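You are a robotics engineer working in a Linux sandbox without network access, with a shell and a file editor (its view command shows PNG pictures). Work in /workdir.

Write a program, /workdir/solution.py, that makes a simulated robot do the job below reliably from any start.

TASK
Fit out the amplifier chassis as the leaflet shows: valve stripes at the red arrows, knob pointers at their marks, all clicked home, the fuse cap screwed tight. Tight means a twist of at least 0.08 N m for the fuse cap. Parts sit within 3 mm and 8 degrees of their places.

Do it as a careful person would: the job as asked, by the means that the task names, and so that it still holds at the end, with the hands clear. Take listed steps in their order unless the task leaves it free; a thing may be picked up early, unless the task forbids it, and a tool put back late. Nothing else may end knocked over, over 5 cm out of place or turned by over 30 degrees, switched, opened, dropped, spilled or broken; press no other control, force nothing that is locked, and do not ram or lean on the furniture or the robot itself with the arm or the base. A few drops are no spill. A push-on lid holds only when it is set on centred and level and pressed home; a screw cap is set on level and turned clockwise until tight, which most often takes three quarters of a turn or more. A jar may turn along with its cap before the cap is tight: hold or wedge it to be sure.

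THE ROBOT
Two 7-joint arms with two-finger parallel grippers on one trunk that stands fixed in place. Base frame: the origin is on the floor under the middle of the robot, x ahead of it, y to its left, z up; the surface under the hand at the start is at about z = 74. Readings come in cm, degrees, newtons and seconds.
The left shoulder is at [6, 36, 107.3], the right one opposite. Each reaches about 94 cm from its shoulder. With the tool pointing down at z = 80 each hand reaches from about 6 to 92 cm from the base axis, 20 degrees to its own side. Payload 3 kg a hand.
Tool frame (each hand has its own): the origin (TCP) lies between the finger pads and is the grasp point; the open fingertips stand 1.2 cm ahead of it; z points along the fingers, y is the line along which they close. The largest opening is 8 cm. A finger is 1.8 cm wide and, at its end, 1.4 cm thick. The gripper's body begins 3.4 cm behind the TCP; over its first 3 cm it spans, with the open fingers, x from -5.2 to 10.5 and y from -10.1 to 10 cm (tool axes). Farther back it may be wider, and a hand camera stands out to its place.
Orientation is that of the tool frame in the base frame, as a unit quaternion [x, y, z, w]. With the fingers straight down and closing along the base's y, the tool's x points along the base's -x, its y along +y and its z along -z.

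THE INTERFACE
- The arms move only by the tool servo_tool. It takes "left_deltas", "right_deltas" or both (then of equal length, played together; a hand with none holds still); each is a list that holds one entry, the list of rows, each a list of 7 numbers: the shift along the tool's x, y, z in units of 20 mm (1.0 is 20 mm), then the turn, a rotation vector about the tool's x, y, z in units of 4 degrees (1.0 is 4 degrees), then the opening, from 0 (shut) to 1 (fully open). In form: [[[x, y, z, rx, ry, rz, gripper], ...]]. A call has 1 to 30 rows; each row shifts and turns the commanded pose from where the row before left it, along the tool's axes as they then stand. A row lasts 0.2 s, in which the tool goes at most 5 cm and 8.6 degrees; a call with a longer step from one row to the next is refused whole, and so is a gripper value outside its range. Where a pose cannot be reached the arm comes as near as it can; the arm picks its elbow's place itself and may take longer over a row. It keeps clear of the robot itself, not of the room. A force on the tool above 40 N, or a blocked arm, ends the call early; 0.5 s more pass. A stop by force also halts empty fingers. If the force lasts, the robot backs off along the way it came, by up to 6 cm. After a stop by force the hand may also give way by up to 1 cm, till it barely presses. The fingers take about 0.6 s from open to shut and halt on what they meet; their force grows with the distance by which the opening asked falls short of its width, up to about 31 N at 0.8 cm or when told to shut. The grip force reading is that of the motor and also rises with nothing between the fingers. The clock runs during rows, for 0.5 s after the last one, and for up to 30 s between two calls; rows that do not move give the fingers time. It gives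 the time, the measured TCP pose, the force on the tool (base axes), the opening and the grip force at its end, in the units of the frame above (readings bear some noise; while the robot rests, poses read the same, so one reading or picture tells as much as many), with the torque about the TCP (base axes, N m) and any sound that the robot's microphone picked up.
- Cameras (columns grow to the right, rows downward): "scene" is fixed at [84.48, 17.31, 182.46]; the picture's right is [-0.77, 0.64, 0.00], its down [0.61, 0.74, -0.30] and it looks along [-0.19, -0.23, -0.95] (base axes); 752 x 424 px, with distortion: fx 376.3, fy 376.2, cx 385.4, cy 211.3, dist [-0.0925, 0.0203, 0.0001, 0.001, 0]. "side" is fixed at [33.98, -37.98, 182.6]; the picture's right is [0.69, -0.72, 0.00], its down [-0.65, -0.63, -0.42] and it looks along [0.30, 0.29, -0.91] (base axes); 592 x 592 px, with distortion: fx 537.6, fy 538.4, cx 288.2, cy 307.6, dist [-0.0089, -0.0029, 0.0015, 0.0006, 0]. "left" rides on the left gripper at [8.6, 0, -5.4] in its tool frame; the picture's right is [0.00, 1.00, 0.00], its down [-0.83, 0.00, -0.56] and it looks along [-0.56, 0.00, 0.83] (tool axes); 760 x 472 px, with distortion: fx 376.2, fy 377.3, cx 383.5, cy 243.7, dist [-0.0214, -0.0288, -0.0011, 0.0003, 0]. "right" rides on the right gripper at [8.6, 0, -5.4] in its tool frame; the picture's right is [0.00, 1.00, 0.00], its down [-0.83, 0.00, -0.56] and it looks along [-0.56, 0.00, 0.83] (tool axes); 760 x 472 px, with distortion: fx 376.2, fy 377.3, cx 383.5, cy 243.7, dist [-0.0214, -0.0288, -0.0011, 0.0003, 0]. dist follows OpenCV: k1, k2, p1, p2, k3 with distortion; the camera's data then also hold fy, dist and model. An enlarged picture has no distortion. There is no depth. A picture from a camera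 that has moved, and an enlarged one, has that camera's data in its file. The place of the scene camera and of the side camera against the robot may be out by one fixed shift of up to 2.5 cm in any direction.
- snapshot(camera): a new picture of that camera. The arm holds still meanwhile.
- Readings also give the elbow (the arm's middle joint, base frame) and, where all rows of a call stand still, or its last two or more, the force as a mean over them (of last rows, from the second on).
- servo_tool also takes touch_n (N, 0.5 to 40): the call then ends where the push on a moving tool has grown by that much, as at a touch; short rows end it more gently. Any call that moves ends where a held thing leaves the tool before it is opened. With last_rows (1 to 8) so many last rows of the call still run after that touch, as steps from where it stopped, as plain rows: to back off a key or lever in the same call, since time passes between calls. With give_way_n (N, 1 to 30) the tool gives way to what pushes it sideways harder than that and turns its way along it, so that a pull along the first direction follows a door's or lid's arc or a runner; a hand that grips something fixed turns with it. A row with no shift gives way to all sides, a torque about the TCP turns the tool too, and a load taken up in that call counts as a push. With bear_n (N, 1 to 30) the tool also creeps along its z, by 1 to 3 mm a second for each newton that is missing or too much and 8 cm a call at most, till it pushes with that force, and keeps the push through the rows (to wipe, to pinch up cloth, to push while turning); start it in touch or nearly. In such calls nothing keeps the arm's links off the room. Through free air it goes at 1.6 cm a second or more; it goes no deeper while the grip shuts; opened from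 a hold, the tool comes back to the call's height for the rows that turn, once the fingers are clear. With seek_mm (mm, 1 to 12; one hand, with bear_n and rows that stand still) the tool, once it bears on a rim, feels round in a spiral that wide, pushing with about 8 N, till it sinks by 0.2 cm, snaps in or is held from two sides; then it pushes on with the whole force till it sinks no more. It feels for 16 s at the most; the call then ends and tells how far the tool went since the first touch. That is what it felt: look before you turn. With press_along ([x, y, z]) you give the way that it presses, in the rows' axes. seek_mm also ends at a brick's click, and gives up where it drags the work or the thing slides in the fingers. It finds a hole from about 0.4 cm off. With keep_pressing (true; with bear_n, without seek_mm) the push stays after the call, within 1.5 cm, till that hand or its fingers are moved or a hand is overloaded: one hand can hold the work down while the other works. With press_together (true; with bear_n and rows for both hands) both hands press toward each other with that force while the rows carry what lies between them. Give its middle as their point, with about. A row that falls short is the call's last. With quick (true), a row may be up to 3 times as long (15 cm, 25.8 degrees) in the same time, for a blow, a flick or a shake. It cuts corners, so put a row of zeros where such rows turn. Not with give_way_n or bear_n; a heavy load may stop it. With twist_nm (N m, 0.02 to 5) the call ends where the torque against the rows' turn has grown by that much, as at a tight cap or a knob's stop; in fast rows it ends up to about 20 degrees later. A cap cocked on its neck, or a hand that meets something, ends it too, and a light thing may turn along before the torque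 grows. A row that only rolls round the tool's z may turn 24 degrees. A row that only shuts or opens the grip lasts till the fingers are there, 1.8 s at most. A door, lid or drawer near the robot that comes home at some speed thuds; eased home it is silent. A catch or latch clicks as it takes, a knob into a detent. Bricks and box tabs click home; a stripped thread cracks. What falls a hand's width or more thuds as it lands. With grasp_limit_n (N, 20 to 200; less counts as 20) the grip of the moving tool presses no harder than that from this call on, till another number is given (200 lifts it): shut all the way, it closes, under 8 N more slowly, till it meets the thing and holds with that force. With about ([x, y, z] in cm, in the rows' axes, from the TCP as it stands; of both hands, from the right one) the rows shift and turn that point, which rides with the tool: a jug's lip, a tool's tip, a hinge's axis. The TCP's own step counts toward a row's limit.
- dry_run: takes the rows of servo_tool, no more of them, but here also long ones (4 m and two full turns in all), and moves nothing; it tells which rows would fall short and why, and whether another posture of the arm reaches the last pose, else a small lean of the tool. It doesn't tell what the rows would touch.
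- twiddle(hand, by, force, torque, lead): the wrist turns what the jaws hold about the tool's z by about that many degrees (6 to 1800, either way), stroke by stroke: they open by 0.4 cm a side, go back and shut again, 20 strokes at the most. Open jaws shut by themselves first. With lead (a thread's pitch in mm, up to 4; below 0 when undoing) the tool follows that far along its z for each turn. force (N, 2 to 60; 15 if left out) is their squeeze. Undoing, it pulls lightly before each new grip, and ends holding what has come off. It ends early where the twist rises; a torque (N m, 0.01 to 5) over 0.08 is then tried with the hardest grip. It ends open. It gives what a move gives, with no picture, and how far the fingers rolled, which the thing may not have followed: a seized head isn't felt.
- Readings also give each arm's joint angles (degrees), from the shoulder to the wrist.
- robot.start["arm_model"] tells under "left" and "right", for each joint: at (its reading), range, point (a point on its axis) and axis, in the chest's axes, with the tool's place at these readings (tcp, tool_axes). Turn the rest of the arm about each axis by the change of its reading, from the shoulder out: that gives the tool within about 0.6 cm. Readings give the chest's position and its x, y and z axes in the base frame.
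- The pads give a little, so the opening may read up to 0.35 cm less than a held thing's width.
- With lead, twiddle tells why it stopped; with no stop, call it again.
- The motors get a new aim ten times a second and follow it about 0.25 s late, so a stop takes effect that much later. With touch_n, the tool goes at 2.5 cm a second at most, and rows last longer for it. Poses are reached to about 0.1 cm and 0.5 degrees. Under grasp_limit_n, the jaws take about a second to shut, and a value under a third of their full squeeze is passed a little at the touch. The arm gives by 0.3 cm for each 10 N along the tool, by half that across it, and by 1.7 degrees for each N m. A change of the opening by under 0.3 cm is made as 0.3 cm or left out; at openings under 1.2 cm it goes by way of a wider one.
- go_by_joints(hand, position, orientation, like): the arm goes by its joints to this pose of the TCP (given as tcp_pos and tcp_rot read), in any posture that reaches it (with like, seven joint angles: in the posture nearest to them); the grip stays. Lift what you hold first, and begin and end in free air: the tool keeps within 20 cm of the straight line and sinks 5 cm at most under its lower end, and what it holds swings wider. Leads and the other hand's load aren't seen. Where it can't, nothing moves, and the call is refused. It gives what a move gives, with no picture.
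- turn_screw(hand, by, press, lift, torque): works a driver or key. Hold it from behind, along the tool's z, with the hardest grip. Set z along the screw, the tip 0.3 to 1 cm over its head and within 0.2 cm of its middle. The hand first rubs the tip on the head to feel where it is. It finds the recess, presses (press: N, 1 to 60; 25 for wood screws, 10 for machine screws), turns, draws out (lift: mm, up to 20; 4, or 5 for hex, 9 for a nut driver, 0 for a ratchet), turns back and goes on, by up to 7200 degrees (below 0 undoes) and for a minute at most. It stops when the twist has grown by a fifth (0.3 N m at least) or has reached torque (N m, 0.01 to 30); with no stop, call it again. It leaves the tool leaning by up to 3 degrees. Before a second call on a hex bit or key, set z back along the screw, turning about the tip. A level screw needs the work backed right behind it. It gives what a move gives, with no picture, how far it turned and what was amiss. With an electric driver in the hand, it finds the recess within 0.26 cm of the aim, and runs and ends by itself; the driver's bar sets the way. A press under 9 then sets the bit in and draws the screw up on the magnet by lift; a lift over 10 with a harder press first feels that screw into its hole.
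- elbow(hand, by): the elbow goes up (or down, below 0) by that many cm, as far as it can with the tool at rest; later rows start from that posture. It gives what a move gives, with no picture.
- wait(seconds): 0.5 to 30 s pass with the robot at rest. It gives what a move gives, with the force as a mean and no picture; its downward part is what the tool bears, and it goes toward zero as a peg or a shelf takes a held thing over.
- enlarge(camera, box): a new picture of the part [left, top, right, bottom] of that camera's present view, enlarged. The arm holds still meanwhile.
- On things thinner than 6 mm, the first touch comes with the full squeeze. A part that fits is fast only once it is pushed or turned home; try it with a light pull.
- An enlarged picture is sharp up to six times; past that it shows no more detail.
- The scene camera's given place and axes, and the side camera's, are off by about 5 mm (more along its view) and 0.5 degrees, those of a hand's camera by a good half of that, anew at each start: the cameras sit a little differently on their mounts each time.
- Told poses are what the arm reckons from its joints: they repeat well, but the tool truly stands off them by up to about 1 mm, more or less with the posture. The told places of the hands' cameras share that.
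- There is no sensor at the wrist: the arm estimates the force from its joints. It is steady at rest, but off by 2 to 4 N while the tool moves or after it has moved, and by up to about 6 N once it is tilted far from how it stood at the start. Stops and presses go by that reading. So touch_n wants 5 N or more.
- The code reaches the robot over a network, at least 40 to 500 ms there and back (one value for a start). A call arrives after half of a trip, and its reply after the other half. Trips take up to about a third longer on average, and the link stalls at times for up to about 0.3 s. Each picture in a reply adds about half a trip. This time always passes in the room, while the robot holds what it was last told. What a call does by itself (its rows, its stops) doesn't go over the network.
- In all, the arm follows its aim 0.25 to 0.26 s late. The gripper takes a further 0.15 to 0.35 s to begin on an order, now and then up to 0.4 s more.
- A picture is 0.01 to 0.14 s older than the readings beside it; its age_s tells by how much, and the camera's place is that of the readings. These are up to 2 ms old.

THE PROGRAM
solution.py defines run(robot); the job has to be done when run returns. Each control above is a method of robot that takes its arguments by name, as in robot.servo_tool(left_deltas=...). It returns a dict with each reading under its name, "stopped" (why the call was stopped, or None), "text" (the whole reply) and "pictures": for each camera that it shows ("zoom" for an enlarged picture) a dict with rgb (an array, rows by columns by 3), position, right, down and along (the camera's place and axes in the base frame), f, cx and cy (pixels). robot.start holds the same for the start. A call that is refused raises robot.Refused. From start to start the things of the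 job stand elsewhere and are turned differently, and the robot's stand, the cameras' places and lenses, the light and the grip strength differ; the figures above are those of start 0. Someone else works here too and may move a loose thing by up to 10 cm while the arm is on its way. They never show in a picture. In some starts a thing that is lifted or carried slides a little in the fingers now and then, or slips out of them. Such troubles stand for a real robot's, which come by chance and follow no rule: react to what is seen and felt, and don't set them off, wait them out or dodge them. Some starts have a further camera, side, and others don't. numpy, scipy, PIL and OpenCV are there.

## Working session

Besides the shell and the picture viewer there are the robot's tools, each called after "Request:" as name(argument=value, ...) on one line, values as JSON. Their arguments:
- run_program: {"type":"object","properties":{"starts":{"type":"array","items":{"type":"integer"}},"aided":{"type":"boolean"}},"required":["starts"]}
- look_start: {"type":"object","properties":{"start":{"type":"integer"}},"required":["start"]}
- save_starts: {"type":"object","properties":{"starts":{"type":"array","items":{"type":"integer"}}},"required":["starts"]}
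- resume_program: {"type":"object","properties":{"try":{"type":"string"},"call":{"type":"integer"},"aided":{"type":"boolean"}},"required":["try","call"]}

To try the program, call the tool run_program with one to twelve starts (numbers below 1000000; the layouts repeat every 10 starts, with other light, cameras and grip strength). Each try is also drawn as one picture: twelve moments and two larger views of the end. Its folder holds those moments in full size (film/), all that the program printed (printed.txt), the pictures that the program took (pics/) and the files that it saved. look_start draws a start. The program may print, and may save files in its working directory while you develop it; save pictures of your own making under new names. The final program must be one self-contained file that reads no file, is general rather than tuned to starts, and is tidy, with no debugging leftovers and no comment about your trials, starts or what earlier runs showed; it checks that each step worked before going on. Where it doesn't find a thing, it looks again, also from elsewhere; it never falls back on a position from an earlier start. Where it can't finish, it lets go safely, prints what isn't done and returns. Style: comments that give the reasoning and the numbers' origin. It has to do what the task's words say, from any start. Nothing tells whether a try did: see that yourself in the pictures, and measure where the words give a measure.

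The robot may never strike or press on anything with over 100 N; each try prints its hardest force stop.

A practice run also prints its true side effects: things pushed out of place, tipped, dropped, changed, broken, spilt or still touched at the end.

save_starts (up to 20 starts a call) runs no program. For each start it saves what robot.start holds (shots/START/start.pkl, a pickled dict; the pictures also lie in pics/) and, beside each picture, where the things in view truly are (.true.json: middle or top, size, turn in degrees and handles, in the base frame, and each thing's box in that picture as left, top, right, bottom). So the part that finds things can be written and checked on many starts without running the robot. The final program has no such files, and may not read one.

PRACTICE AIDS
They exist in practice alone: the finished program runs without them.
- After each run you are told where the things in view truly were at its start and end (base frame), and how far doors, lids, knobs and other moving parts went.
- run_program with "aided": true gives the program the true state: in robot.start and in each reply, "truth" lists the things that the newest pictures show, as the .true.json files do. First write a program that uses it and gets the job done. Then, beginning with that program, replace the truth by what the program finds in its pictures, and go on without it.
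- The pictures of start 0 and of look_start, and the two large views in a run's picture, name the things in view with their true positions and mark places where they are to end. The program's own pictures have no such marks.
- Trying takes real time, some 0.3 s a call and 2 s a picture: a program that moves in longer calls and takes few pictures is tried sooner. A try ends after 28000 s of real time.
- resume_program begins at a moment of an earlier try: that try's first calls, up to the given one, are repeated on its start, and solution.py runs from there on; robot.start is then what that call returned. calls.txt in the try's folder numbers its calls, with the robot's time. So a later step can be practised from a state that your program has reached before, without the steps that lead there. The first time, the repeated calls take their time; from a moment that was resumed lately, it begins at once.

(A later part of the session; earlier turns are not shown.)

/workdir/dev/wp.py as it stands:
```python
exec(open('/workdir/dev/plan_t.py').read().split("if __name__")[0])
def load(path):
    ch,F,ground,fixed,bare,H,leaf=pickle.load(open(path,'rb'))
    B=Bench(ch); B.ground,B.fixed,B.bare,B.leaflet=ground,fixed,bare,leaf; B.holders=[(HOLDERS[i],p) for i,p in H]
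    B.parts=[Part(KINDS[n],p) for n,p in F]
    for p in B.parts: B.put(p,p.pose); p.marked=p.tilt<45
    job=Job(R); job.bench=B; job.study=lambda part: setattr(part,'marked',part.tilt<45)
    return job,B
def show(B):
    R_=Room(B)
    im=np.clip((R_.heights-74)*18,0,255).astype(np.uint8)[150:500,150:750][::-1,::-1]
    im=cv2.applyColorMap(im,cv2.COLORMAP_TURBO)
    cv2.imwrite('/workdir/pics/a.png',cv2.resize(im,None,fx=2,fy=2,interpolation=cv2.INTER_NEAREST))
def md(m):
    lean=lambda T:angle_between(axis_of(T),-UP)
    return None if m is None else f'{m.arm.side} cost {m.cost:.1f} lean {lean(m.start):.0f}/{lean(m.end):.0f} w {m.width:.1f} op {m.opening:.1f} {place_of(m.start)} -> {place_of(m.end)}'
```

```bash
cd /workdir && cat src/60_plan.py
```

```text
# ---------------------------------------------------------------------------------------------
# Planning.  The hand comes to each part and leaves it straight up and down, so a height map of
# the bench tells which poses are free.
# ---------------------------------------------------------------------------------------------

SPINS = np.arange(0.0, 360.0, 10.0)
MARGINS = (0.12, 0.5, 0.9, 1.4, 2.0)                # room kept around things, from tight to ample
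CRAMP = np.array([np.inf, 6.0, 2.5, 1.0, 0.0])      # the cost of having none, the least, ... of that room
DETOUR = 8.0                                        # the cost of putting a part down on the way
AWKWARD = 10.0                                      # the cost from which it may pay to make room before taking a part
SHOVE = 6                                           # how far a part is pushed along before it is looked at again
EASY = np.array([52.0, 0.0, 74.0])                  # a point that both hands reach in nearly any pose


@dataclass
class Grasps:
    """All the ways to take a kind of part."""
    poses: np.ndarray        # of the tool in the part's frame, by spin about its axis and by grasp
    widths: np.ndarray
    openings: np.ndarray     # of the fingers as they come and go
    costs: np.ndarray
    risks: np.ndarray        # costs for each cm that the part is carried


@lru_cache(maxsize=None)
def grasps_of(kind):
    """The fingers close across the part, pitched from its top (0) to its foot (180), or on its ends."""
    found = []
    pitches = np.r_[np.arange(0.0, 61.0, 7.5), np.arange(75.0, 166.0, 15.0), 127.5, 142.5]
    for pitch, station in itertools.product(np.r_[pitches, -pitches[1:], 180.0], kind.stations):
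        if abs(pitch) > 90.0 and kind.topsy:
            station = kind.length - station
        low, high, radius = next(stretch for stretch in kind.body if station < stretch[1])
        line_of_touch = np.arange(low, min(high, kind.length - 0.5 * bool(kind.shape.dome)), 0.05)
        axes = turn([0.0, pitch, 0.0]) @ DOWN
        cos, sin = np.abs(heading(pitch)[:2])
        # The bite is how far the axis passes ahead of the TCP.  For a lying part it follows from
        # how far the pad's leading corner (0.95 aside, 1.2 ahead) may dig past the axis.  The
        # fingertips are rounded: with hardly any dig they hold a thick part but ride up a thin one.
        digs = np.array([radius - 0.2, 0.3] + [0.08, -0.1] * bool(cos < 0.01 and radius > 1.3) if sin > 0.4 else [])
        for bite in np.unique(np.r_[0.0, 0.5, 1.2 - (digs - 0.95 * cos) / max(sin, 0.4)].clip(0.0).round(2)):
            tcp = station * UP - bite * axes[:, 2]
            x, _, z = ((np.outer(line_of_touch, UP) - tcp) @ axes).T
            touch = 0.05 * np.sum((np.abs(x) < 0.95) & (z > -0.7) & (z < (1.35 if cos < 0.01 else 1.25)))
            dig = (1.2 - bite) * sin + 0.95 * cos
            if touch >= min(0.7, 1.2 * radius):
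                cost = 2.5 * max(1.9 - touch, 0.0) + 12.0 * max(0.6 - dig, 0.0) + 0.4 * bite
                # At the limit of reach it takes finer steps, of spin and along it, to get at a lying part.
                shallow = dig < 0.31 and sin > 0.8 and station > kind.length / 2 > 3.5
                steps = grid([0.0, 3.3, 6.7] if dig < 0.1 else [0.0], [0.0, -0.33, -0.67] if shallow else [0.0])
                found += [(frame(yawed(spin)) @ frame(axes, tcp + (shift - kind.length / 2) * UP), 2 * radius, cost, 0.04 + max(0.3 - dig, 0.0))
                          for spin, shift in steps]
    if 3.0 < kind.length < 7.0 and kind.radius > 0.5:
        # Taken by its ends it still holds when the pads come somewhat askew or off its middle.
        ways = [(skew, roll, 0.0) for skew in (0.0, 10.0, -10.0, 18.0, -18.0) for roll in (0.0, 6.0, -6.0)]
        ways += [(skew, 0.0, aside) for skew in (0.0, 7.0, -7.0) for aside in (0.45, -0.45)]
        for side, (skew, roll, aside), bite in itertools.product((90.0, -90.0), ways, (0.3, 0.6)):
            axes = turn([0.0, 90.0, 0.0]) @ DOWN @ yawed(side + skew) @ turn([roll, 0.0, 0.0])
            cost = 4.0 + bite + 0.03 * skew ** 2 + 0.2 * abs(roll) + 4.0 * abs(aside)
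            found.append((frame(axes, axes @ [aside, 0.0, -bite]), kind.length, cost, 0.04))
    poses, widths, costs, risks = (np.array(column * 2) for column in zip(*found))
    snug = np.arange(len(poses)) >= len(found)  # each grasp with 1 cm to spare on each side, and with 0.4
    return Grasps(frame(yawed(SPINS))[:, None] @ poses, widths, np.minimum(widths + np.where(snug, 0.8, 2.0), 8.0), costs + 1.5 * snug, risks)


class Room:
    """The free space over the bench, with one part left out: the one that is to be moved."""

    def __init__(self, bench, *without):
        self.bench, self.heights = bench, np.maximum(bench.fixed, bench.supports(fittings=True))
        for part in bench.parts:
            if part not in without:
                raise_over(self.heights, part.kind, part.pose)
        things = (self.heights > bench.ground + 0.05).astype(np.float32)
        discs = [cv2.getStructuringElement(cv2.MORPH_ELLIPSE, (2 * round(margin / CELL) + 1,) * 2) for margin in MARGINS]
        self.grown = np.dstack([cv2.dilate(self.heights + 0.4 * (margin - 0.2) * things, disc) + 0.04 for margin, disc in zip(MARGINS, discs)])
        # If nothing else will do, a fingertip may come down until it touches a holder.
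        self.grown[..., 0] -= 0.25 * np.any([np.abs(self.grown[..., 0] - pose[2, 3]) < 0.1 for _, pose in bench.holders], axis=0)

    def admits(self, kind, pose):
        """Whether a part can be pushed to this pose.  It may brush a wall, which then guides it."""
        core = kind.hull(pose @ np.diag([0.6, 0.6, 1.0, 1.0]))
        return np.all(self.heights[cells_of(core)] < core[:, 2])

    def cramp(self, points, rank, itself):
        """How many of the margins each set of points keeps; the body's rank is one above the fingers'."""
        cells, z = cells_of(points), points[..., 2]
        room = np.min(z[..., None] - self.grown[..., rank:rank + 4][cells], axis=-2)
        return np.sum(room > rank * np.array([0.1, 0.4, 0.7, 1.0]), axis=-1) * np.all(itself[cells] < z - 0.4 * rank, axis=-1)

    def costs(self, arms, tools, openings, kind=None, pose=None):
        """For each arm the cost of each pose of the tool, around a part of some kind at some pose."""
        itself = np.zeros(MAP_SIZE, np.float32)
        if kind:
            raise_over(itself, kind, pose)
        shape, openings = tools.shape[:-2], np.broadcast_to(openings, tools.shape[:-2]).ravel()
        tools = tools.reshape(-1, 4, 4).astype(np.float32)
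        lean, roll = angle_between(axis_of(tools), -UP), np.abs(angle_between(tools[:, :3, 1], UP) - 90.0)
        live = np.flatnonzero((lean < 61.0) & (roll < 31.0))
        kept = self.cramp(carry(tools[live], fingers(openings[live]).astype(np.float32)), 0, itself)
        live, kept = live[kept > 0], kept[kept > 0]
        kept = np.minimum(kept, self.cramp(carry(tools[live], BODY.astype(np.float32)), 1, itself))
        live, kept = live[kept > 0], kept[kept > 0]
        costs = np.full((len(arms), len(tools)), np.inf)
        for row, arm in zip(costs, arms) if len(live) else ():
            strain, wrist = arm.posture(tools[live])
            strain = np.maximum(strain, arm.posture(shifted(tools[live], 7.0 * UP))[0])
            row[live] = CRAMP[np.minimum(kept, self.cramp(wrist, 1, itself))] + 3.0 * strain + (lean[live] / 30.0) ** 2 + (roll[live] / 10.0) ** 2
        return costs.reshape((len(arms),) + shape)

    def table(self, arms, kind, pose):
        """The costs by arm, spin and grasp for taking a part at a pose, or for leaving it there."""
        grasps = grasps_of(kind)
        tools = pose @ grasps.poses
        costs = self.costs(arms, tools, grasps.openings, kind, pose) + grasps.costs / 2
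        for failure in self.bench.failures:  # what went wrong once is likely to do so again
            unlike = norm(place_of(tools) - place_of(failure)) + angle_between(axis_of(tools), axis_of(failure)) / 10.0
            costs += DETOUR * np.exp(-unlike ** 2) * dot(tools[..., :3, 1], failure[:3, 1]) ** 8
        return costs

    def shortfall(self, arm, tools, load=True):
        """By how much each pose of the tool lies too low for a passage with what the hand holds."""
        points = np.r_[fingers(arm.opening), fingers(max(arm.aperture, arm.opening)), BODY]
        if arm.load and load:
            points = np.r_[points, arm.load.kind.hull(arm.hold)]
        points = np.concatenate([carry(tools, points), arm.posture(tools)[1]], axis=-2)
        return (self.grown[..., -1][cells_of(points)] + 1.0 - points[..., 2]).max(-1)

    def hidden(self, points, eyes):
        """For each eye the share of these points that something hides from it."""
        rays = points[:, None] + unit(eyes[:, None] - points)[:, :, None] * np.arange(1.0, 14.0)[:, None]
        return np.mean(np.any(rays[..., 2] < self.heights[cells_of(rays)], axis=-1), axis=-1)

    def route(self, arm, goal):
        """Straight up, across as low as is safe (a part that slips then falls least), and straight down."""
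        direct = arm.between(arm.tool, goal, 1.0)
        needed = direct[:, 2, 3] + self.shortfall(arm, direct).clip(0.0)
        needed = ndimage.maximum_filter1d(needed, 7)  # the arm lags and so cuts corners
        ridge = np.minimum(np.maximum.accumulate(needed), np.maximum.accumulate(needed[::-1])[::-1])
        ridge = np.max(ridge[:, None] - 0.7 * np.abs(np.subtract.outer(*[np.arange(len(ridge))] * 2)), axis=0)
        across = shifted(direct, np.outer(ridge - direct[:, 2, 3], UP))
        across = across[np.unique(np.r_[0:len(across):2, len(across) - 1])]
        return np.concatenate([arm.between(direct[0], across[0], 2.0), across, arm.between(across[-1], goal, 2.0)])

    def open_spots(self, places, shunned=None):
        """Open spots on the bare, level table or mat: near these places, and where both arms reach well.

        They lie out of a hand's way from a shunned place.
        """
        bench, anchors = self.bench, [*places, *(EASY + [0.0, y, 0.0] for y in (0.0, 20.0, -20.0))]
        free = CELL * cv2.distanceTransform(((self.heights < bench.ground + 0.05) & bench.bare).astype(np.uint8), cv2.DIST_L2, 3)
        level = cv2.morphologyEx(bench.ground, cv2.MORPH_GRADIENT, np.ones((25, 25))) == 0
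        cells = np.argwhere((level & (free > 4.0))[:cells_of(EASY + 28.0)[0]])  # farther out a hand has to lean to reach
        spots = np.c_[CORNER + CELL * cells, bench.ground[tuple(cells.T)]]
        merit, chosen = np.minimum(free[tuple(cells.T)], 11.0), []
        if shunned is not None:
            merit = merit - 40.0 * (norm(spots - shunned) < 16.0)
        for anchor in anchors if len(spots) else ():
            chosen.append(spots[np.argmax(merit - 0.35 * norm((spots - anchor)[:, :2]))])
            merit = merit - 20.0 * (norm(spots - chosen[-1]) < 5.0)
        return chosen

    def rest_for(self, arm):
        """The best pose in which an arm can leave what it holds, as it holds it; None if there is none."""
        kind, pose = arm.load.kind, arm.tool @ arm.hold
        along, goals = axis_of(pose), []
        ways = [(unit(along * [1, 1, 0] + 1e-6), kind.radius), (UP, kind.length / 2)] + [(-UP, kind.length / 2)] * kind.topsy
        for spot, (axis, height) in itertools.product(self.open_spots([place_of(pose)] * 2), ways):
            goals.append(frame(turn(swing(along, axis)) @ pose[:3, :3], spot + height * UP))
        choices = []
        for goal in goals:
            spun = frame(yawed(SPINS) @ goal[:3, :3], place_of(goal))
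            costs = self.costs([arm], spun @ np.linalg.inv(arm.hold), min(arm.opening + 2.0, 8.0))[0]
            choices.append((costs.min() + 0.1 * norm(place_of(goal) - place_of(pose)), spun[costs.argmin()]))
        cost, goal = min(choices, key=lambda choice: choice[0], default=(np.inf, None))
        return goal if np.isfinite(cost) else None


@dataclass
class Move:
    """An arm takes a part with the tool at one pose and lets go of it with the tool at another."""
    cost: float
    arm: Arm
    pose: np.ndarray         # of the part at the end
    start: np.ndarray
    end: np.ndarray
    width: float             # 0 where the shut fingers only push the part along
    opening: float
    seat: Seat = None        # None where the part is only put down


class Planner:
    """Finds the next move that brings a part nearer to its seat."""

    def __init__(self, bench, arms, part, seat, *ignored):
        self.arms, self.part, self.kind, self.seat = arms, part, part.kind, seat
        self.room, self.grasps = Room(bench, part, *ignored), grasps_of(part.kind)
        self.pose, self.shunned = part.pose, None
        if part.tilt > 45.0:  # spin its frame so that some grasps come from straight above
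            self.pose = part.pose @ frame(yawed(bearing(part.pose[2, :3])))
        self.keyed = bool(self.kind.mark) and part.marked and part.tilt <= 45.0
        self.taking = self.room.table(arms, self.kind, self.pose)

    def effort(self):
        """A rough cost, for choosing among parts of one kind."""
        return self.taking.min() + DETOUR * (self.part.tilt > 6.0)

    @cached_property
    def seating(self):
        pose = self.seat.pose(self.room.bench.chassis)
        costs = self.room.table(self.arms, self.kind, pose)
        eyes = place_of(pose @ self.grasps.poses @ self.arms[0].lens) + 2.5 * UP  # the camera should see the part on its way in
        costs += 5.0 * self.room.hidden(carry(pose, [self.kind.length / 2 * UP]), eyes.reshape(-1, 3)).reshape(costs.shape[1:])
        lean = angle_between(axis_of(self.grasps.poses[0]), -UP)
        if self.kind is FUSE_CAP:  # it is screwed on about the tool's own axis, to and fro by 50 degrees
            return ndimage.maximum_filter1d(np.where(lean < 1.0, costs, np.inf), 11, axis=1, mode="wrap")
        return costs + (lean / 12.0) ** 2

    @cached_property
    def spots(self):
        return self.room.open_spots([self.part.place, place_of(self.seat.pose(self.room.bench.chassis))], self.shunned)

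    @cached_property
    def stands(self):
        """The part upright on each open spot, with the costs there."""
        poses = [frame(place=spot + self.kind.length / 2 * UP) for spot in self.spots if self.kind.stands]
        return [(pose, self.room.table(self.arms, self.kind, pose)) for pose in poses]

    def move(self, pose, leaving, later, seat=None):
        """The best move to a pose.  later: the cost of the rest, for each spin that the part may get there."""
        spins = range(len(SPINS)) if np.ndim(later) else [0]
        going = self.taking + self.grasps.risks * norm(place_of(pose) - self.part.place)
        totals = np.array([going + np.roll(leaving, -k, axis=1) + np.ravel(later)[k] for k in spins], np.float32)
        k, arm, spin, grasp = np.unravel_index(totals.argmin(), totals.shape)
        start, end = self.pose @ self.grasps.poses[spin, grasp], pose @ self.grasps.poses[(spin + k) % len(SPINS), grasp]
        return Move(totals.min(), self.arms[arm], end @ np.linalg.inv(start) @ self.part.pose, start, end,
                    self.grasps.widths[grasp], self.grasps.openings[grasp], seat)

    def home(self):
        """Straight to the seat.  A part that lies or leans is not known well enough for that."""
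        if self.part.tilt > 6.0 and self.kind.stands or self.kind.mark and not self.keyed:
            return []
        return [self.move(self.seat.pose(self.room.bench.chassis), self.seating, 0.0 if self.keyed else np.zeros(len(SPINS)), self.seat)]

    def upright(self):
        """To stand on an open spot from which either arm can take it to the seat."""
        moves = []
        for pose, costs in self.stands:
            later = np.array([np.min(np.roll(costs, -k, axis=1) + self.seating) for k in range(len(SPINS))])
            later = later if self.keyed else np.full(len(SPINS), later.min())
            moves.append(self.move(pose, costs, DETOUR + later + 0.04 * norm(place_of(pose) - place_of(self.seat.pose(self.room.bench.chassis)))))
        return moves

    def lying(self):
        """To lie on an open spot, turned so that it can be stood up from there."""
        onward = np.min([costs.min(1) for _, costs in self.stands] or [self.seating.min(1)], axis=0)
        moves = []
        for spot, along in itertools.product(self.spots[::2], heading(np.arange(0.0, 360.0, 45.0))):
            pose = frame(np.transpose([UP, np.cross(along, UP), along]), spot + self.kind.radius * UP)
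            costs = self.room.table(self.arms, self.kind, pose)
            later = np.min(costs.min(1) + onward)
            if self.part.tilt > 135.0:  # off its head it may go to any lie, and be turned from there
                later = min(later, 4 * DETOUR + costs.min())
            moves.append(self.move(pose, costs, np.full(len(SPINS), 2 * DETOUR + 5.0 + later)))
        for spot in self.spots if self.part.tilt > 135.0 else ():  # or, as it stands, to where the hand has more room to lean
            pose = frame(DOWN, spot + self.kind.length / 2 * UP)
            if norm(spot - self.part.place) > 8.0:
                moves.append(self.move(pose, self.room.table(self.arms, self.kind, pose), np.full(len(SPINS), 10 * DETOUR + norm(spot - EASY))))
        return moves

    def shove(self):
        """For a lying part: the best push along itself or along a wall, towards where it is easier to take, or None."""
        best, axis = None, axis_of(self.pose)
        spin, *lean, aside = grid([0, 90, 180, 270], *[np.arange(-30, 31, 5)] * 2, np.linspace(-1.0, 1.0, 5)).T
        aside = aside * np.where(spin % 180 == 0, 1.0, 0.5)  # the shut fingers are 2.8 by 1.8 cm
        square = wrap(4 * (bearing(self.room.bench.chassis[:3, 0]) - bearing(axis))) / 4  # the racks stand square to the chassis
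        for skew, end in grid([0.0, square] if abs(square) < 25.0 else [0.0], [1, -1]) if abs(axis[2]) < 0.2 else ():
            along = heading(bearing(-end * axis) + skew)
            # The fingertips come down to 0.3 cm under its axis, with 0.7 cm to spare behind it.
            tips = self.part.place + end * self.kind.length / 2 * axis - 0.3 * UP
            axes = turn(np.c_[(*lean, 0.0 * spin)]) @ yawed(bearing(along) + spin) @ DOWN
            tools = frame(axes, tips) @ frame(place=aside[:, None] * heading(90.0 + spin) - 1.2 * UP)
            skin = carry(tools, fingers(0.0)) - tips
            tools = shifted(tools, np.outer(-0.7 - np.where(skin[..., 2] < self.kind.radius + 0.3, skin @ along, 0.0).max(1), along))
            costs, takings = self.room.costs(self.arms, tools, 0.0, self.kind, self.pose), []
            for way in range(1, 22):
                if way <= SHOVE:
                    costs = np.maximum(costs, self.room.costs(self.arms, shifted(tools, (way + 0.7) * along), 0.0))
                totals = costs / 2 + 2.0 * np.abs(aside) + 0.4 * way + 0.2 * abs(skew)
                pose = shifted(self.pose, way * along)
                if totals.min() >= (best.cost if best else np.inf) or way > 2 and not self.room.admits(self.kind, pose):
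                    break
                # It ends a little off its aim, so the places 1 cm short of that and beyond it count too.
                takings.append(self.room.table(self.arms, self.kind, pose).min())
                cost = totals.min() + np.mean(np.minimum(takings[-3:], 4 * AWKWARD))
                if way > 2 and np.isfinite(takings[-2]) and cost < (best.cost if best else np.inf):
                    (arm, k), step = np.unravel_index(totals.argmin(), totals.shape), min(way - 1, SHOVE) * along
                    best = Move(cost, self.arms[arm], shifted(self.part.pose, step), tools[k], shifted(tools[k], step + 0.7 * along), 0.0, 0.0)
        return best

    def away_from(self, place):
        self.shunned = place
        return self.best(self.upright, self.lying)

    def best(self, *stages):
        """The cheapest move, or None.  Detours are only worked out where they may pay."""
        moves = []
        for rank, stage in enumerate(stages or (self.home, self.upright, self.lying)):
            if np.isfinite(self.taking.min()) and all(move.cost > rank * DETOUR + self.taking.min() + 4.0 for move in moves):
                moves += [move for move in stage() if np.isfinite(move.cost)]
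        return min(moves, key=lambda move: move.cost, default=None)
```

```bash
cd /workdir && pkill -f dev/mc.py; grep -c " ok " /tmp/mc.log; grep -v " ok " /tmp/mc.log | head; cat dev/brief.sh; for r in 029 030 031 032 033; do for d in runs/${r}_start*; do echo -n "$d: "; grep -i -m2 "set.up\|touch" $d/printed.txt | tr '\n' ' ' | cut -c1-260; echo; done; done; cat dev/devtail.py | head -130
```

```text
21
#!/bin/bash
for d in runs/$1_start*; do echo "== $d"; grep -E "set up|Trouble|SEAT FAILED|Not done|RESULT|Traceback|Error|ABORT|thud|crack" $d/printed.txt | cut -c1-${W:-150}; grep -E "===|press #" $d/printed.txt | awk '/===/{printf " [%s]", $2} /press/{printf " %s%s", ($4=="True"?"+":""), $6}'; echo; grep -c "'torque': 0.15" $d/printed.txt; done
runs/029_start13:     #7 t=19 l {'touch_n': 7.0} p=[80.18, 24.22, 77.46] F=[0.2, -0.4, 0.9] o=3.44 g=0.0     #9 t=24 l {'touch_n': 12.0} p=[80.5, 22.21, 77.86] F=[-1.2, 0.6, -0.7] o=1.55 g=0.1 

runs/030_start11:     #97 t=238 l {'touch_n': 7.0} p=[74.9, 18.88, 81.98] F=[1.1, -0.9, 1.0] o=4.81 g=0.0     #99 t=241 l {'touch_n': 20.0} p=[74.86, 18.92, 83.56] F=[2.3, -0.8, -0.3] o=2.7 g=40.0 

runs/030_start13:     #93 t=232 l {'touch_n': 7.0} p=[85.05, 28.99, 82.94] F=[0.6, -0.5, 1.4] o=4.81 g=0.1     #95 t=234 l {'touch_n': 20.0} p=[85.04, 28.97, 84.56] F=[0.9, -0.9, -2.5] o=2.73 g=36.1 

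runs/030_start14:     #92 t=225 l {'touch_n': 7.0} p=[84.85, 19.1, 83.17] F=[2.1, -0.8, -0.7] o=4.8 g=0.1     #94 t=228 l {'touch_n': 20.0} p=[84.83, 19.11, 84.67] F=[0.5, -1.3, -1.4] o=2.68 g=41.0 

runs/030_start15:     #92 t=222 l {'touch_n': 7.0} p=[79.95, 38.93, 82.82] F=[0.6, -0.8, 0.8] o=4.81 g=0.0     #94 t=224 l {'touch_n': 20.0} p=[79.93, 38.9, 84.37] F=[0.7, 1.5, 0.1] o=2.73 g=43.0 

runs/030_start19:     #93 t=225 l {'touch_n': 7.0} p=[80.08, 18.86, 82.78] F=[0.2, -0.6, -0.4] o=4.8 g=0.0     #95 t=228 l {'touch_n': 20.0} p=[80.03, 18.87, 84.39] F=[-0.8, 0.0, -1.1] o=2.7 g=37.8 

runs/031_start11:     #23 t=62 r {'touch_n': 5.0} p=[62.72, -7.65, 80.68] F=[-2.4, -1.3, 2.7] o=0.0 g=30.6 stopped in row 15 (right hand): the force on the tool changed by as much as was asked; the commanded pose now lies on the row's line, as far along as the tool got   set up

runs/031_start13:     #29 t=85 l {'touch_n': 5.0} p=[72.71, 2.56, 80.66] F=[-0.1, -0.5, 2.1] o=0.0 g=27.9 stopped in row 18 (left hand): the force on the tool changed by as much as was asked; the commanded pose now lies on the row's line, as far along as the tool got   set up #

runs/031_start14:     #23 t=63 r {'touch_n': 5.0} p=[72.53, -7.43, 80.62] F=[1.8, -0.6, 2.8] o=0.0 g=31.7 stopped in row 13 (right hand): the force on the tool changed by as much as was asked; the commanded pose now lies on the row's line, as far along as the tool got   set up 

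runs/032_start20:     #26 t=78 l {'touch_n': 5.0} p=[62.67, 2.49, 80.63] F=[0.2, 1.2, -0.2] o=0.0 g=24.6 stopped in row 19 (left hand): the force on the tool changed by as much as was asked; the commanded pose now lies on the row's line, as far along as the tool got   set up #2

runs/032_start22:     #28 t=88 l {'touch_n': 5.0} p=[67.63, 2.4, 80.67] F=[-1.2, 2.0, -0.2] o=0.0 g=23.6 stopped in row 18 (left hand): the force on the tool changed by as much as was asked; the commanded pose now lies on the row's line, as far along as the tool got   set up #3

runs/032_start26:     #23 t=63 r {'touch_n': 5.0} p=[67.56, -7.46, 80.62] F=[-0.1, -0.6, 1.0] o=0.0 g=23.6 stopped in row 19 (right hand): the force on the tool changed by as much as was asked; the commanded pose now lies on the row's line, as far along as the tool got   set up

runs/032_start27:     #23 t=63 r {'touch_n': 5.0} p=[67.69, -7.58, 80.62] F=[0.2, -1.2, -1.0] o=0.0 g=29.5 stopped in row 18 (right hand): the force on the tool changed by as much as was asked; the commanded pose now lies on the row's line, as far along as the tool got   set up

runs/032_start29:     #23 t=60 r {'touch_n': 5.0} p=[67.54, -7.47, 80.61] F=[0.2, -0.1, 1.8] o=0.0 g=29.0 stopped in row 16 (right hand): the force on the tool changed by as much as was asked; the commanded pose now lies on the row's line, as far along as the tool got   set up 

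runs/033_start23:     #28 t=80 l {'touch_n': 5.0} p=[72.51, 2.58, 80.62] F=[-1.8, -2.6, 0.9] o=0.0 g=23.3 stopped in row 14 (left hand): the force on the tool changed by as much as was asked; the commanded pose now lies on the row's line, as far along as the tool got   set up #

runs/033_start24:     #23 t=62 r {'touch_n': 5.0} p=[72.6, -7.53, 80.58] F=[0.0, 0.7, 2.3] o=0.0 g=29.5 stopped in row 17 (right hand): the force on the tool changed by as much as was asked; the commanded pose now lies on the row's line, as far along as the tool got   set up #2

runs/033_start25:     #27 t=84 l {'touch_n': 5.0} p=[67.6, 12.49, 80.61] F=[1.1, -0.4, 0.5] o=0.0 g=33.4 stopped in row 15 (left hand): the force on the tool changed by as much as was asked; the commanded pose now lies on the row's line, as far along as the tool got   set up #2

runs/033_start28:     #24 t=65 r {'touch_n': 5.0} p=[67.58, -2.51, 80.46] F=[0.5, -0.8, 1.4] o=0.0 g=26.3 stopped in row 20 (right hand): the force on the tool changed by as much as was asked; the commanded pose now lies on the row's line, as far along as the tool got   set up 

runs/033_start39:     #23 t=66 r {'touch_n': 5.0} p=[67.49, -7.53, 80.64] F=[-0.6, -0.4, 0.7] o=0.0 g=27.5 stopped in row 18 (right hand): the force on the tool changed by as much as was asked; the commanded pose now lies on the row's line, as far along as the tool got   set up



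# ================= DEV =================
import time, pickle, traceback, os
np.set_printoptions(precision=2, suppress=True, linewidth=220)
class Spy:
    def __init__(s, robot): s.r = robot; s.start = robot.start; s.Refused = robot.Refused; s.n = 0; s.clock = 0; s.truth = robot.start.get('truth')
    def __getattr__(s, name):
        f = getattr(s.r, name)
        def call(**kw):
            r = f(**kw); s.n += 1; s.clock = r.get('clock', s.clock); s.truth = r.get('truth') or s.truth
            if name not in ('enlarge', 'snapshot'):
                side = kw.get('hand') or ('left' if 'left_deltas' in kw else 'right')
                extra = [l[:200] for l in r['text'].split('\n') if l and not l.startswith(('left_', 'right_', 'chest', 'clock', 'left joints', 'right joints'))]
                how = {k: v for k, v in kw.items() if 'deltas' not in k and k != 'press_along'}
                if extra or how or VERBOSE: print(f'    #{s.n} t={s.clock:.0f} {side[0]} {how or ""} p={r[side + "_tcp_pos"]} F={r[side + "_ft_force"]} o={r[side + "_opening"]} g={r[side + "_grip_force"]}', *extra, flush=True)
            return r
        return call
VERBOSE = False
SPY = None
def desc(pose): return f'{place_of(pose)} tilt {angle_between(axis_of(pose), UP):.1f}/{bearing(axis_of(pose)):.0f} spin {bearing(pose[:3, 0]):.1f}'
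def wrap_method(cls, name, before=None, after=None):
    f = getattr(cls, name) if cls else globals()[name]
    def g(*a, **k):
        if before: before(*a, **k)
        r = f(*a, **k)
        if after: after(r, *a, **k)
        return r
    setattr(cls, name, g) if cls else globals().__setitem__(name, g)
def overlay(v, items, name):
    im = np.ascontiguousarray((255 * (v.rgb[:, :, ::-1] / 255.) ** 0.8).astype(np.uint8)); im[v.clear == 0] = im[v.clear == 0] * 0.6
    for shape, pose, c in items:
        X, T, w = v.outline(shape, pose[None])
        for u in v.project(X[0][w[0] > 0]):
            if abs(u).max() < 3000: cv2.circle(im, (int(u[0] * 16), int(u[1] * 16)), 22, c, -1, cv2.LINE_AA, 4)
    cv2.imwrite(f'o{SPY.n:04d}_{name}.jpg', im)
def near_truth(place):
    t = min(SPY.truth or [], key=lambda t: norm(place - t['centre']), default=None)
    return f"| truth {t['name']} {t['centre']} tilt {t.get('tilt')} yaw {t.get('yaw')}" if t and norm(place - t['centre']) < 2 else ''
LAST = {}
def _pic(v, arm, *a): LAST['view'] = v; LAST.setdefault('views', []).append(v); del LAST['views'][:-7]
wrap_method(Arm, 'picture', after=_pic)
def keep(v, name, **more):
    pickle.dump(dict(side=v.arm.side, tool=v.tool, mount=v.arm.mount, white=v.arm.white, told=v.told, f=v.f, centre=v.centre, scale=v.scale, opening=v.arm.opening, n=SPY.n, truth=SPY.truth, **more), open(f'k{SPY.n:04d}_{name}.pkl', 'wb'))
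def _held(pose, view, kind, guess):
    sc = agreement([view], kind.shape, pose[None])[0]
    d = np.linalg.inv(view.tool) @ pose; g = np.linalg.inv(view.tool) @ guess
    print(f'  held #{SPY.n} score {sc:.2f} shift {place_of(d) - place_of(g)} spin {wrap(bearing((np.linalg.inv(guess) @ pose)[:3, 0])):.1f} at {place_of(pose)}', near_truth(place_of(pose)))
    overlay(view, [(kind.shape, guess, (0, 0, 255)), (kind.shape, pose, (0, 255, 0))], 'held')
    keep(view, 'held', kind=kind.name, guess=guess)
wrap_method(None, 'fit_held', after=_held)
def _sight(pose, view, ch):
    wire = CHASSIS.wire[view.shows(carry(ch, CHASSIS.wire[:, :3]))]
    print(f'  chassis #{SPY.n} n {len(wire)}', None if pose is None else (place_of(pose) - place_of(ch), round(float(agreement([view], Flat([wire]), pose[None])[0]), 2) if len(wire) else 0))
    if pose is None: overlay(view, [(CHASSIS, ch, (0, 0, 255))], 'chassis')
wrap_method(None, 'sight_chassis', after=_sight)
wrap_method(Scout, 'set_up', after=lambda r, job: print(f'  set up #{SPY.n} {desc(job.bench.chassis)}', [place_of(a.mount) for a in job.arms], [np.degrees(Rotation.from_matrix(a.mount[:3, :3]).as_rotvec()) for a in job.arms]))
wrap_method(Scout, 'locate', lambda job, *a: print(f'  locate #{SPY.n} from {desc(job.bench.chassis)}'), lambda r, job, *a: print(f'  located #{SPY.n} {desc(job.bench.chassis)}', near_truth(place_of(job.bench.chassis) + 0.8 * UP)))
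def _study0(job, part, views=()): LAST['n'] = SPY.n; LAST['pose'] = part.pose; LAST['k'] = LAST['views'][-1] if LAST.get('views') else None; LAST['given'] = list(views)
def _study(r, job, part, views=()):
    V = LAST['views']; V = LAST['given'] + V[(V.index(LAST['k']) + 1 if LAST['k'] in V else 0):]
    sc, fl = agreement(V, part.kind.shape, np.array([part.pose, part.pose @ frame(turn([180.0, 0, 0]))]))
    print(f'  study #{LAST["n"]}-{SPY.n} {part.kind.name} views {len(V)} score {sc:.2f}{f"/{fl:.2f}" if part.kind.topsy else ""} {desc(part.pose)} marked {part.marked} moved {part.place - place_of(LAST["pose"])}',
          f'off seat {part.place - place_of(part.seat.pose(job.bench.chassis))}' if part.seat else '', near_truth(part.place))
    if sc < 0.6:
        for i, v in enumerate(V): overlay(v, [(part.kind.shape, part.pose, (0, 255, 0))], f'study{i}')
wrap_method(Scout, 'study', _study0, _study)
def _appr(job, part, m):
    lean = lambda T: angle_between(axis_of(T), -UP)
    print(f'  move #{SPY.n} {m.arm.side} cost {m.cost:.1f} lean {lean(m.start):.0f}/{lean(m.end):.0f} w {m.width:.1f} op {m.opening:.1f} from {place_of(m.start)} to {place_of(m.end)}', 'SEAT' if m.seat else '')
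wrap_method(Job, 'approach', _appr, lambda *a: _ref(*a))
wrap_method(Job, 'shove', _appr)
_bf = best_fit
def best_fit(views, shape, guesses, prior, reaches, tolerance=0.12):
    r = _bf(views, shape, guesses, prior, reaches, tolerance)
    if shape is CHASSIS_OUTLINE: print(f'  outline #{SPY.n} score {r[1]:.2f} {desc(r[0])}')
    if reaches == (0.3, 0.2, 0.12) and len(views) == 1:
        print(f'  hover #{SPY.n} score {r[1]:.2f} shift {place_of(r[0]) - place_of(guesses[0])}')
        if r[1] < 0.6: overlay(views[0], [(shape, r[0], (0, 255, 0))], 'hover')
    return r
class Abort(Exception): pass
def _fitted(r, job, seat):
    LAST['job'] = job
    if not job.is_done(seat):
        LAST['failed'] = LAST.get('failed', 0) + 1; print('SEAT FAILED', SEATS.index(seat))
        if LAST['failed'] > ABORT[0]: raise Abort
def _rec(job, m):
    LAST['job'] = job; LAST['troubles'] = LAST.get('troubles', 0) + 1
    if LAST['troubles'] > ABORT[1] or time.time() - T0 > ABORT[2]: raise Abort
ABORT = [1, 14, 4200]
wrap_method(Job, 'recover', _rec)
def dump_bench(b, name): pickle.dump((b.chassis, [(p.kind.name, p.pose) for p in b.parts], b.ground, b.fixed, b.bare, [(HOLDERS.index(h), p) for h, p in b.holders], b.leaflet), open(name, "wb"))
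wrap_method(Job, "recover", lambda job, m: isinstance(m, Stuck) and dump_bench(job.bench, f"world_{SPY.n}.pkl"))
def dump_job(job, seat):
    import zlib
    b = job.bench
    st = (b.chassis, [(p.kind.name, p.pose, SEATS.index(p.seat) if p.seat else None, p.fast, p.marked) for p in b.parts], b.ground, b.fixed, b.bare,
          [(HOLDERS.index(h), p) for h, p in b.holders], b.leaflet, [(a.mount, a.white, a.aperture) for a in job.arms], b.failures)
    open(f's{SPY.n:04d}_{SEATS.index(seat)}.z', 'wb').write(zlib.compress(pickle.dumps(st)))
wrap_method(Job, 'advance', dump_job)
wrap_method(Arm, 'unwind', lambda arm: print(f'  unwind #{SPY.n} {arm.side}', arm.reply[arm.side + '_joint angles']))
def _press(r, job, arm, tool, seat): print(f'  press #{SPY.n} ok {arm.load.fast} above {arm.tool[2, 3] - tool[2, 3]:.2f} off {(place_of(arm.tool) - place_of(tool))[:2]}')
wrap_method(Job, 'press', after=_press)
def _ref(r, job, part, m):
    print(f'  gripped #{SPY.n} o={m.arm.opening} hold {place_of(m.arm.hold)}')
wrap_method(Job, 'fit', lambda job, seat: job.is_done(seat) or print(f'=== {SEATS.index(seat)} {seat.kind.name} #{SPY.n} t={SPY.clock:.0f} real={time.time() - T0:.0f}', flush=True),
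            _fitted)
def _anew(r, b, *a):
    print(f'found {len(b.parts)} #{SPY.n} t={SPY.clock:.0f} real={time.time() - T0:.0f} chassis {desc(b.chassis)} holders {len(b.holders)}')
    for p in b.parts:
        if not p.seat: print('     ', p.kind.name, desc(p.pose), near_truth(p.place))
wrap_method(Bench, 'find_anew', after=_anew)
RESULT = []
_run = run
def run(robot):
    global SPY, T0
    SPY, T0 = Spy(robot), time.time()
    try: (globals().get('experiment') or _run)(SPY)
    except Abort: print('ABORTED')
    except Exception: print(traceback.format_exc())
    job = LAST.get('job')
    print('RESULT', job and ''.join('+' if job.is_done(s) else '-' for s in SEATS), 'troubles', LAST.get('troubles', 0), f't={SPY.clock:.0f} real={time.time() - T0:.0f} calls={SPY.n}')
```

```bash
cd /workdir && for d in runs/03[123]_start*; do echo "== $d"; grep -E "located|set up" $d/printed.txt | head -2 | cut -c1-150; grep -A2 "touch_n': 5.0" $d/printed.txt | head -3 | cut -c1-120; done; grep -n "def calibrate" -A42 src/*.py
```

```text
== runs/031_start11
  located #21 [ 66.58 -11.17  79.43] tilt 0.0/-143 spin 0.0 | truth amplifier chassis [66.5, -11.0, 80.1] tilt 0 yaw -90.0
  set up #25 [ 66.5  -11.07  79.44] tilt 0.0/-149 spin 0.1 [array([ 0.07, -0.24, -0.32]), array([ 0.03, -0.08, -0.38])] [array([ 0.24,  0.11, -0.3 ]),
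    #23 t=62 r {'touch_n': 5.0} p=[62.72, -7.65, 80.68] F=[-2.4, -1.3, 2.7] o=0.0 g=30.6 stopped in row 15 (right hand):
  set up #25 [ 66.5  -11.07  79.44] tilt 0.0/-149 spin 0.1 [array([ 0.07, -0.24, -0.32]), array([ 0.03, -0.08, -0.38])] 
  unwind #76 left [-64.6, 15.8, 84.5, 118.0, -16.9, 60.0, -32.2]
== runs/031_start13
  located #23 [76.59 -0.99 79.41] tilt 0.0/160 spin 0.1 | truth amplifier chassis [76.5, -1.0, 80.1] tilt 0 yaw -90.0
  set up #31 [76.59 -0.99 79.42] tilt 0.0/-176 spin 0.1 [array([0.07, 0.04, 0.08]), array([ 0.02, -0.09, -0.15])] [array([ 0.3 , -0.13, -0.03]), array
    #29 t=85 l {'touch_n': 5.0} p=[72.71, 2.56, 80.66] F=[-0.1, -0.5, 2.1] o=0.0 g=27.9 stopped in row 18 (left hand): t
  set up #31 [76.59 -0.99 79.42] tilt 0.0/-176 spin 0.1 [array([0.07, 0.04, 0.08]), array([ 0.02, -0.09, -0.15])] [array
  unwind #70 right [113.6, -27.8, -115.4, 101.5, -26.1, 66.5, -24.2]
== runs/031_start14
  located #21 [ 76.43 -10.99  79.07] tilt 0.0/-111 spin -0.1 | truth amplifier chassis [76.5, -11.0, 80.1] tilt 0 yaw -90.0
  set up #25 [ 76.43 -11.    79.38] tilt 0.0/-116 spin -0.0 [array([-0.11,  0.08, -0.51]), array([-0.17,  0.17,  0.68])] [array([ 0.33, -0.22, -0.19])
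    #23 t=63 r {'touch_n': 5.0} p=[72.53, -7.43, 80.62] F=[1.8, -0.6, 2.8] o=0.0 g=31.7 stopped in row 13 (right hand): 
  set up #25 [ 76.43 -11.    79.38] tilt 0.0/-116 spin -0.0 [array([-0.11,  0.08, -0.51]), array([-0.17,  0.17,  0.68])]
found 18 #86 t=182 real=122 chassis [ 76.43 -11.    79.38] tilt 0.0/-116 spin -0.0 holders 3
== runs/032_start20
  located #21 [66.53 -1.08 79.39] tilt 0.0/-139 spin 0.1 | truth amplifier chassis [66.5, -1.0, 80.1] tilt 0 yaw -90.0
  set up #28 [66.53 -1.08 79.28] tilt 0.0/-142 spin 0.1 [array([ 0.28, -0.38, -0.01]), array([-0.19, -0.05,  0.  ])] [array([ 0.16, -0.13,  0.12]), ar
    #26 t=78 l {'touch_n': 5.0} p=[62.67, 2.49, 80.63] F=[0.2, 1.2, -0.2] o=0.0 g=24.6 stopped in row 19 (left hand): th
  set up #28 [66.53 -1.08 79.28] tilt 0.0/-142 spin 0.1 [array([ 0.28, -0.38, -0.01]), array([-0.19, -0.05,  0.  ])] [ar
  unwind #79 right [99.7, 33.8, -95.9, 120.4, 35.3, 66.4, 32.7]
== runs/032_start22
  located #22 [71.53 -1.07 79.35] tilt 0.0/147 spin -0.2 | truth amplifier chassis [71.5, -1.0, 80.1] tilt 0 yaw -90.0
  set up #30 [71.54 -1.09 79.31] tilt 0.0/170 spin -0.0 [array([ 0.22, -0.03, -0.39]), array([-0.42,  0.16,  0.26])] [array([-0.21, -0.03,  0.21]), ar
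    #28 t=88 l {'touch_n': 5.0} p=[67.63, 2.4, 80.67] F=[-1.2, 2.0, -0.2] o=0.0 g=23.6 stopped in row 18 (left hand): th
  set up #30 [71.54 -1.09 79.31] tilt 0.0/170 spin -0.0 [array([ 0.22, -0.03, -0.39]), array([-0.42,  0.16,  0.26])] [ar
  unwind #82 right [86.4, 30.2, -84.8, 113.3, 32.1, 65.4, 18.8]
== runs/032_start26
  located #21 [ 71.5  -10.97  79.38] tilt 0.0/-172 spin 0.1 | truth amplifier chassis [71.5, -11.0, 80.1] tilt 0 yaw -90.0
  set up #25 [ 71.5  -10.97  79.26] tilt 0.0/-162 spin 0.1 [array([0.12, 0.03, 0.39]), array([-0.01, -0.16,  0.37])] [array([ 0.12, -0.04,  0.09]), ar
    #23 t=63 r {'touch_n': 5.0} p=[67.56, -7.46, 80.62] F=[-0.1, -0.6, 1.0] o=0.0 g=23.6 stopped in row 19 (right hand):
  set up #25 [ 71.5  -10.97  79.26] tilt 0.0/-162 spin 0.1 [array([0.12, 0.03, 0.39]), array([-0.01, -0.16,  0.37])] [ar
  unwind #80 left [-126.3, 39.4, 129.1, 144.9, -31.8, 64.4, -20.8]
== runs/032_start27
  located #21 [ 71.63 -11.09  79.28] tilt 0.0/116 spin 0.0 | truth amplifier chassis [71.5, -11.0, 80.1] tilt 0 yaw -90.0
  set up #25 [ 71.46 -10.99  79.26] tilt 0.0/173 spin 0.0 [array([ 0.21, -0.09, -0.61]), array([ 0.01, -0.1 , -0.77])] [array([ 0.2 ,  0.02, -0.23]), 
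    #23 t=63 r {'touch_n': 5.0} p=[67.69, -7.58, 80.62] F=[0.2, -1.2, -1.0] o=0.0 g=29.5 stopped in row 18 (right hand):
  set up #25 [ 71.46 -10.99  79.26] tilt 0.0/173 spin 0.0 [array([ 0.21, -0.09, -0.61]), array([ 0.01, -0.1 , -0.77])] [
  unwind #81 left [-124.9, 40.2, 128.3, 144.6, -32.8, 65.1, -19.4]
== runs/032_start29
  located #21 [ 71.45 -11.05  79.28] tilt 0.0/122 spin 0.0 | truth amplifier chassis [71.5, -11.0, 80.1] tilt 0 yaw -90.0
  set up #25 [ 71.45 -11.05  79.26] tilt 0.0/158 spin 0.0 [array([ 0.13, -0.02,  0.21]), array([-0.16,  0.19, -0.33])] [array([ 0.06, -0.15,  0.18]), 
    #23 t=60 r {'touch_n': 5.0} p=[67.54, -7.47, 80.61] F=[0.2, -0.1, 1.8] o=0.0 g=29.0 stopped in row 16 (right hand): 
  set up #25 [ 71.45 -11.05  79.26] tilt 0.0/158 spin 0.0 [array([ 0.13, -0.02,  0.21]), array([-0.16,  0.19, -0.33])] [
  unwind #80 left [-126.4, 38.4, 129.4, 144.3, -31.0, 64.7, -21.3]
== runs/033_start23
  located #22 [76.48 -1.   79.26] tilt 0.0/-109 spin -0.1 | truth amplifier chassis [76.5, -1.0, 80.1] tilt 0 yaw -90.0
  set up #30 [76.48 -1.   79.27] tilt 0.0/-122 spin 0.0 [array([-0.04,  0.07, -0.54]), array([-0.18,  0.19,  0.66])] [array([ 0.05, -0.14, -0.01]), ar
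    #28 t=80 l {'touch_n': 5.0} p=[72.51, 2.58, 80.62] F=[-1.8, -2.6, 0.9] o=0.0 g=23.3 stopped in row 14 (left hand): t
  set up #30 [76.48 -1.   79.27] tilt 0.0/-122 spin 0.0 [array([-0.04,  0.07, -0.54]), array([-0.18,  0.19,  0.66])] [ar
  unwind #69 right [113.4, -27.3, -115.5, 102.1, -25.7, 65.8, -24.4]
== runs/033_start24
  located #21 [ 76.5  -11.06  79.3 ] tilt 0.0/-140 spin 0.1 | truth amplifier chassis [76.5, -11.0, 80.1] tilt 0 yaw -90.0
  set up #25 [ 76.5  -11.06  79.23] tilt 0.0/-138 spin 0.1 [array([-0.12, -0.18, -0.19]), array([ 0.17, -0.14, -0.04])] [array([ 0.15, -0.22, -0.08]),
    #23 t=62 r {'touch_n': 5.0} p=[72.6, -7.53, 80.58] F=[0.0, 0.7, 2.3] o=0.0 g=29.5 stopped in row 17 (right hand): th
  set up #25 [ 76.5  -11.06  79.23] tilt 0.0/-138 spin 0.1 [array([-0.12, -0.18, -0.19]), array([ 0.17, -0.14, -0.04])] 
  unwind #80 left [-113.4, 34.1, 117.8, 136.2, -32.3, 63.7, -20.8]
== runs/033_start25
  located #21 [71.53  8.99 79.26] tilt 0.0/-130 spin -0.1 | truth amplifier chassis [71.5, 9.0, 80.1] tilt 0 yaw -90.0
  set up #29 [71.53  8.99 79.24] tilt 0.0/-125 spin -0.1 [array([ 0.16, -0.23, -0.03]), array([-0.01,  0.2 ,  0.19])] [array([-0.01,  0.17, -0.18]), a
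    #27 t=84 l {'touch_n': 5.0} p=[67.6, 12.49, 80.61] F=[1.1, -0.4, 0.5] o=0.0 g=33.4 stopped in row 15 (left hand): th
  set up #29 [71.53  8.99 79.24] tilt 0.0/-125 spin -0.1 [array([ 0.16, -0.23, -0.03]), array([-0.01,  0.2 ,  0.19])] [a
  unwind #80 right [88.6, 36.0, -81.0, 106.8, 37.2, 69.2, 25.5]
== runs/033_start28
  located #22 [71.49 -6.   79.29] tilt 0.0/-51 spin 0.0 | truth amplifier chassis [71.5, -6.0, 80.1] tilt 0 yaw -90.0
  set up #26 [71.49 -6.   79.11] tilt 0.0/-47 spin 0.0 [array([-0.05, -0.32, -0.5 ]), array([-0.12,  0.03, -0.46])] [array([-0.09, -0.31,  0.25]), arr
    #24 t=65 r {'touch_n': 5.0} p=[67.58, -2.51, 80.46] F=[0.5, -0.8, 1.4] o=0.0 g=26.3 stopped in row 20 (right hand): 
  set up #26 [71.49 -6.   79.11] tilt 0.0/-47 spin 0.0 [array([-0.05, -0.32, -0.5 ]), array([-0.12,  0.03, -0.46])] [arr
  unwind #81 left [-132.8, 38.1, 128.6, 144.2, -30.9, 64.0, -28.4]
== runs/033_start39
  located #21 [ 71.4  -10.96  79.38] tilt 0.0/-177 spin 0.1 | truth amplifier chassis [71.5, -11.0, 80.1] tilt 0 yaw -90.0
  set up #25 [ 71.4  -10.96  79.28] tilt 0.0/-126 spin 0.1 [array([0.02, 0.01, 0.06]), array([ 0.04, -0.13, -0.57])] [array([ 0.05,  0.06, -0.03]), ar
    #23 t=66 r {'touch_n': 5.0} p=[67.49, -7.53, 80.64] F=[-0.6, -0.4, 0.7] o=0.0 g=27.5 stopped in row 18 (right hand):
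  set up #25 [ 71.4  -10.96  79.28] tilt 0.0/-126 spin 0.1 [array([0.02, 0.01, 0.06]), array([ 0.04, -0.13, -0.57])] [ar
  unwind #80 left [-124.3, 40.9, 127.4, 144.9, -33.6, 64.9, -19.4]
src/40_bench.py:179:def calibrate(views, chassis, arms, height_doubt):
src/40_bench.py-180-    """Fit the chassis' pose together with how these arms' cameras sit on their mounts, and each one's white."""
src/40_bench.py-181-    for arm in arms:
src/40_bench.py-182-        arm.mount = np.eye(4)
src/40_bench.py-183-    total = np.zeros(6 + 6 * len(arms))
src/40_bench.py-184-    prior = linalg.block_diag(doubt((5.0, 5.0, height_doubt), (0.002, 0.002, 10.0)), *[doubt((0.25, 0.25, 0.5), 0.3)] * len(arms))
src/40_bench.py-185-    slop = np.linalg.inv(doubt(0.06, 0.08))  # the tool stands off its told pose anew in each picture
src/40_bench.py-186-    for reach in (1.0, 0.7, 0.5, 0.35, 0.25, 0.15, 0.12, 0.12):
src/40_bench.py-187-        matrix, vector = prior.copy(), -prior @ total
src/40_bench.py-188-        for view in views:
src/40_bench.py-189-            own, pull = (a[0] for a in view.pulls(CHASSIS, chassis[None], reach))
src/40_bench.py-190-            lever = adjoint(view.tool, place_of(chassis))
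src/40_bench.py-191-            soft = np.linalg.inv(np.eye(6) + own @ lever @ slop @ lever.T)
src/40_bench.py-192-            chain = np.hstack([np.eye(6)] + [-adjoint(view.camera, place_of(chassis)) * (arm is view.arm) for arm in arms])
src/40_bench.py-193-            matrix += chain.T @ soft @ own @ chain
src/40_bench.py-194-            vector += chain.T @ soft @ pull
src/40_bench.py-195-        step = np.linalg.solve(matrix, vector)
src/40_bench.py-196-        total += step
src/40_bench.py-197-        chassis = moved(chassis, step[:6])
src/40_bench.py-198-        for arm, change in zip(arms, step[6:].reshape(-1, 6)):
src/40_bench.py-199-            arm.mount = arm.mount @ moved(np.eye(4), change)
src/40_bench.py-200-    bare = carry(chassis, grid([-4.5, 1.5], np.arange(-2, 15, 2), [0]))  # plain grey metal
src/40_bench.py-201-    for arm in arms:
src/40_bench.py-202-        rgb = np.concatenate([sample(v.rgb, v.project(bare))[v.shows(bare)] for v in views if v.arm is arm]) + 1.0
src/40_bench.py-203-        rgb = rgb[rgb.max(1) <= max(245, np.median(rgb.max(1)))]
src/40_bench.py-204-        arm.white = np.median(rgb / rgb[:, 1:2], axis=0)
src/40_bench.py-205-    return chassis
src/40_bench.py-206-
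src/40_bench.py-207-
src/40_bench.py-208-def rests(kind):
src/40_bench.py-209-    """The ways in which a part can rest on a level top at the origin."""
src/40_bench.py-210-    lying = heading(np.arange(0.0, 360.0, 12.0 if kind.length > 3.0 else 30.0))
src/40_bench.py-211-    axes = np.array([*[UP] * kind.stands, *[-UP] * kind.topsy, *lying])
src/40_bench.py-212-    return frame(turn(swing(UP, axes)), np.outer(np.where(axes[:, 2] == 0, kind.radius, kind.length / 2), UP))
src/40_bench.py-213-
src/40_bench.py-214-
src/40_bench.py-215-def leans(kind):
src/40_bench.py-216-    """The ways in which a part can lean on something with its foot near the origin, as it may after a fall."""
src/40_bench.py-217-    axes = turn(np.concatenate([tilt * heading(np.arange(0.0, 360.0, 24.0)) for tilt in (25.0, 45.0, 65.0)]))
src/40_bench.py-218-    return frame(axes, np.outer(kind.length / 2 * axes[:, 2, 2] + 0.3 * kind.radius, UP))
src/40_bench.py-219-
src/40_bench.py-220-
src/40_bench.py-221-class Bench:
```

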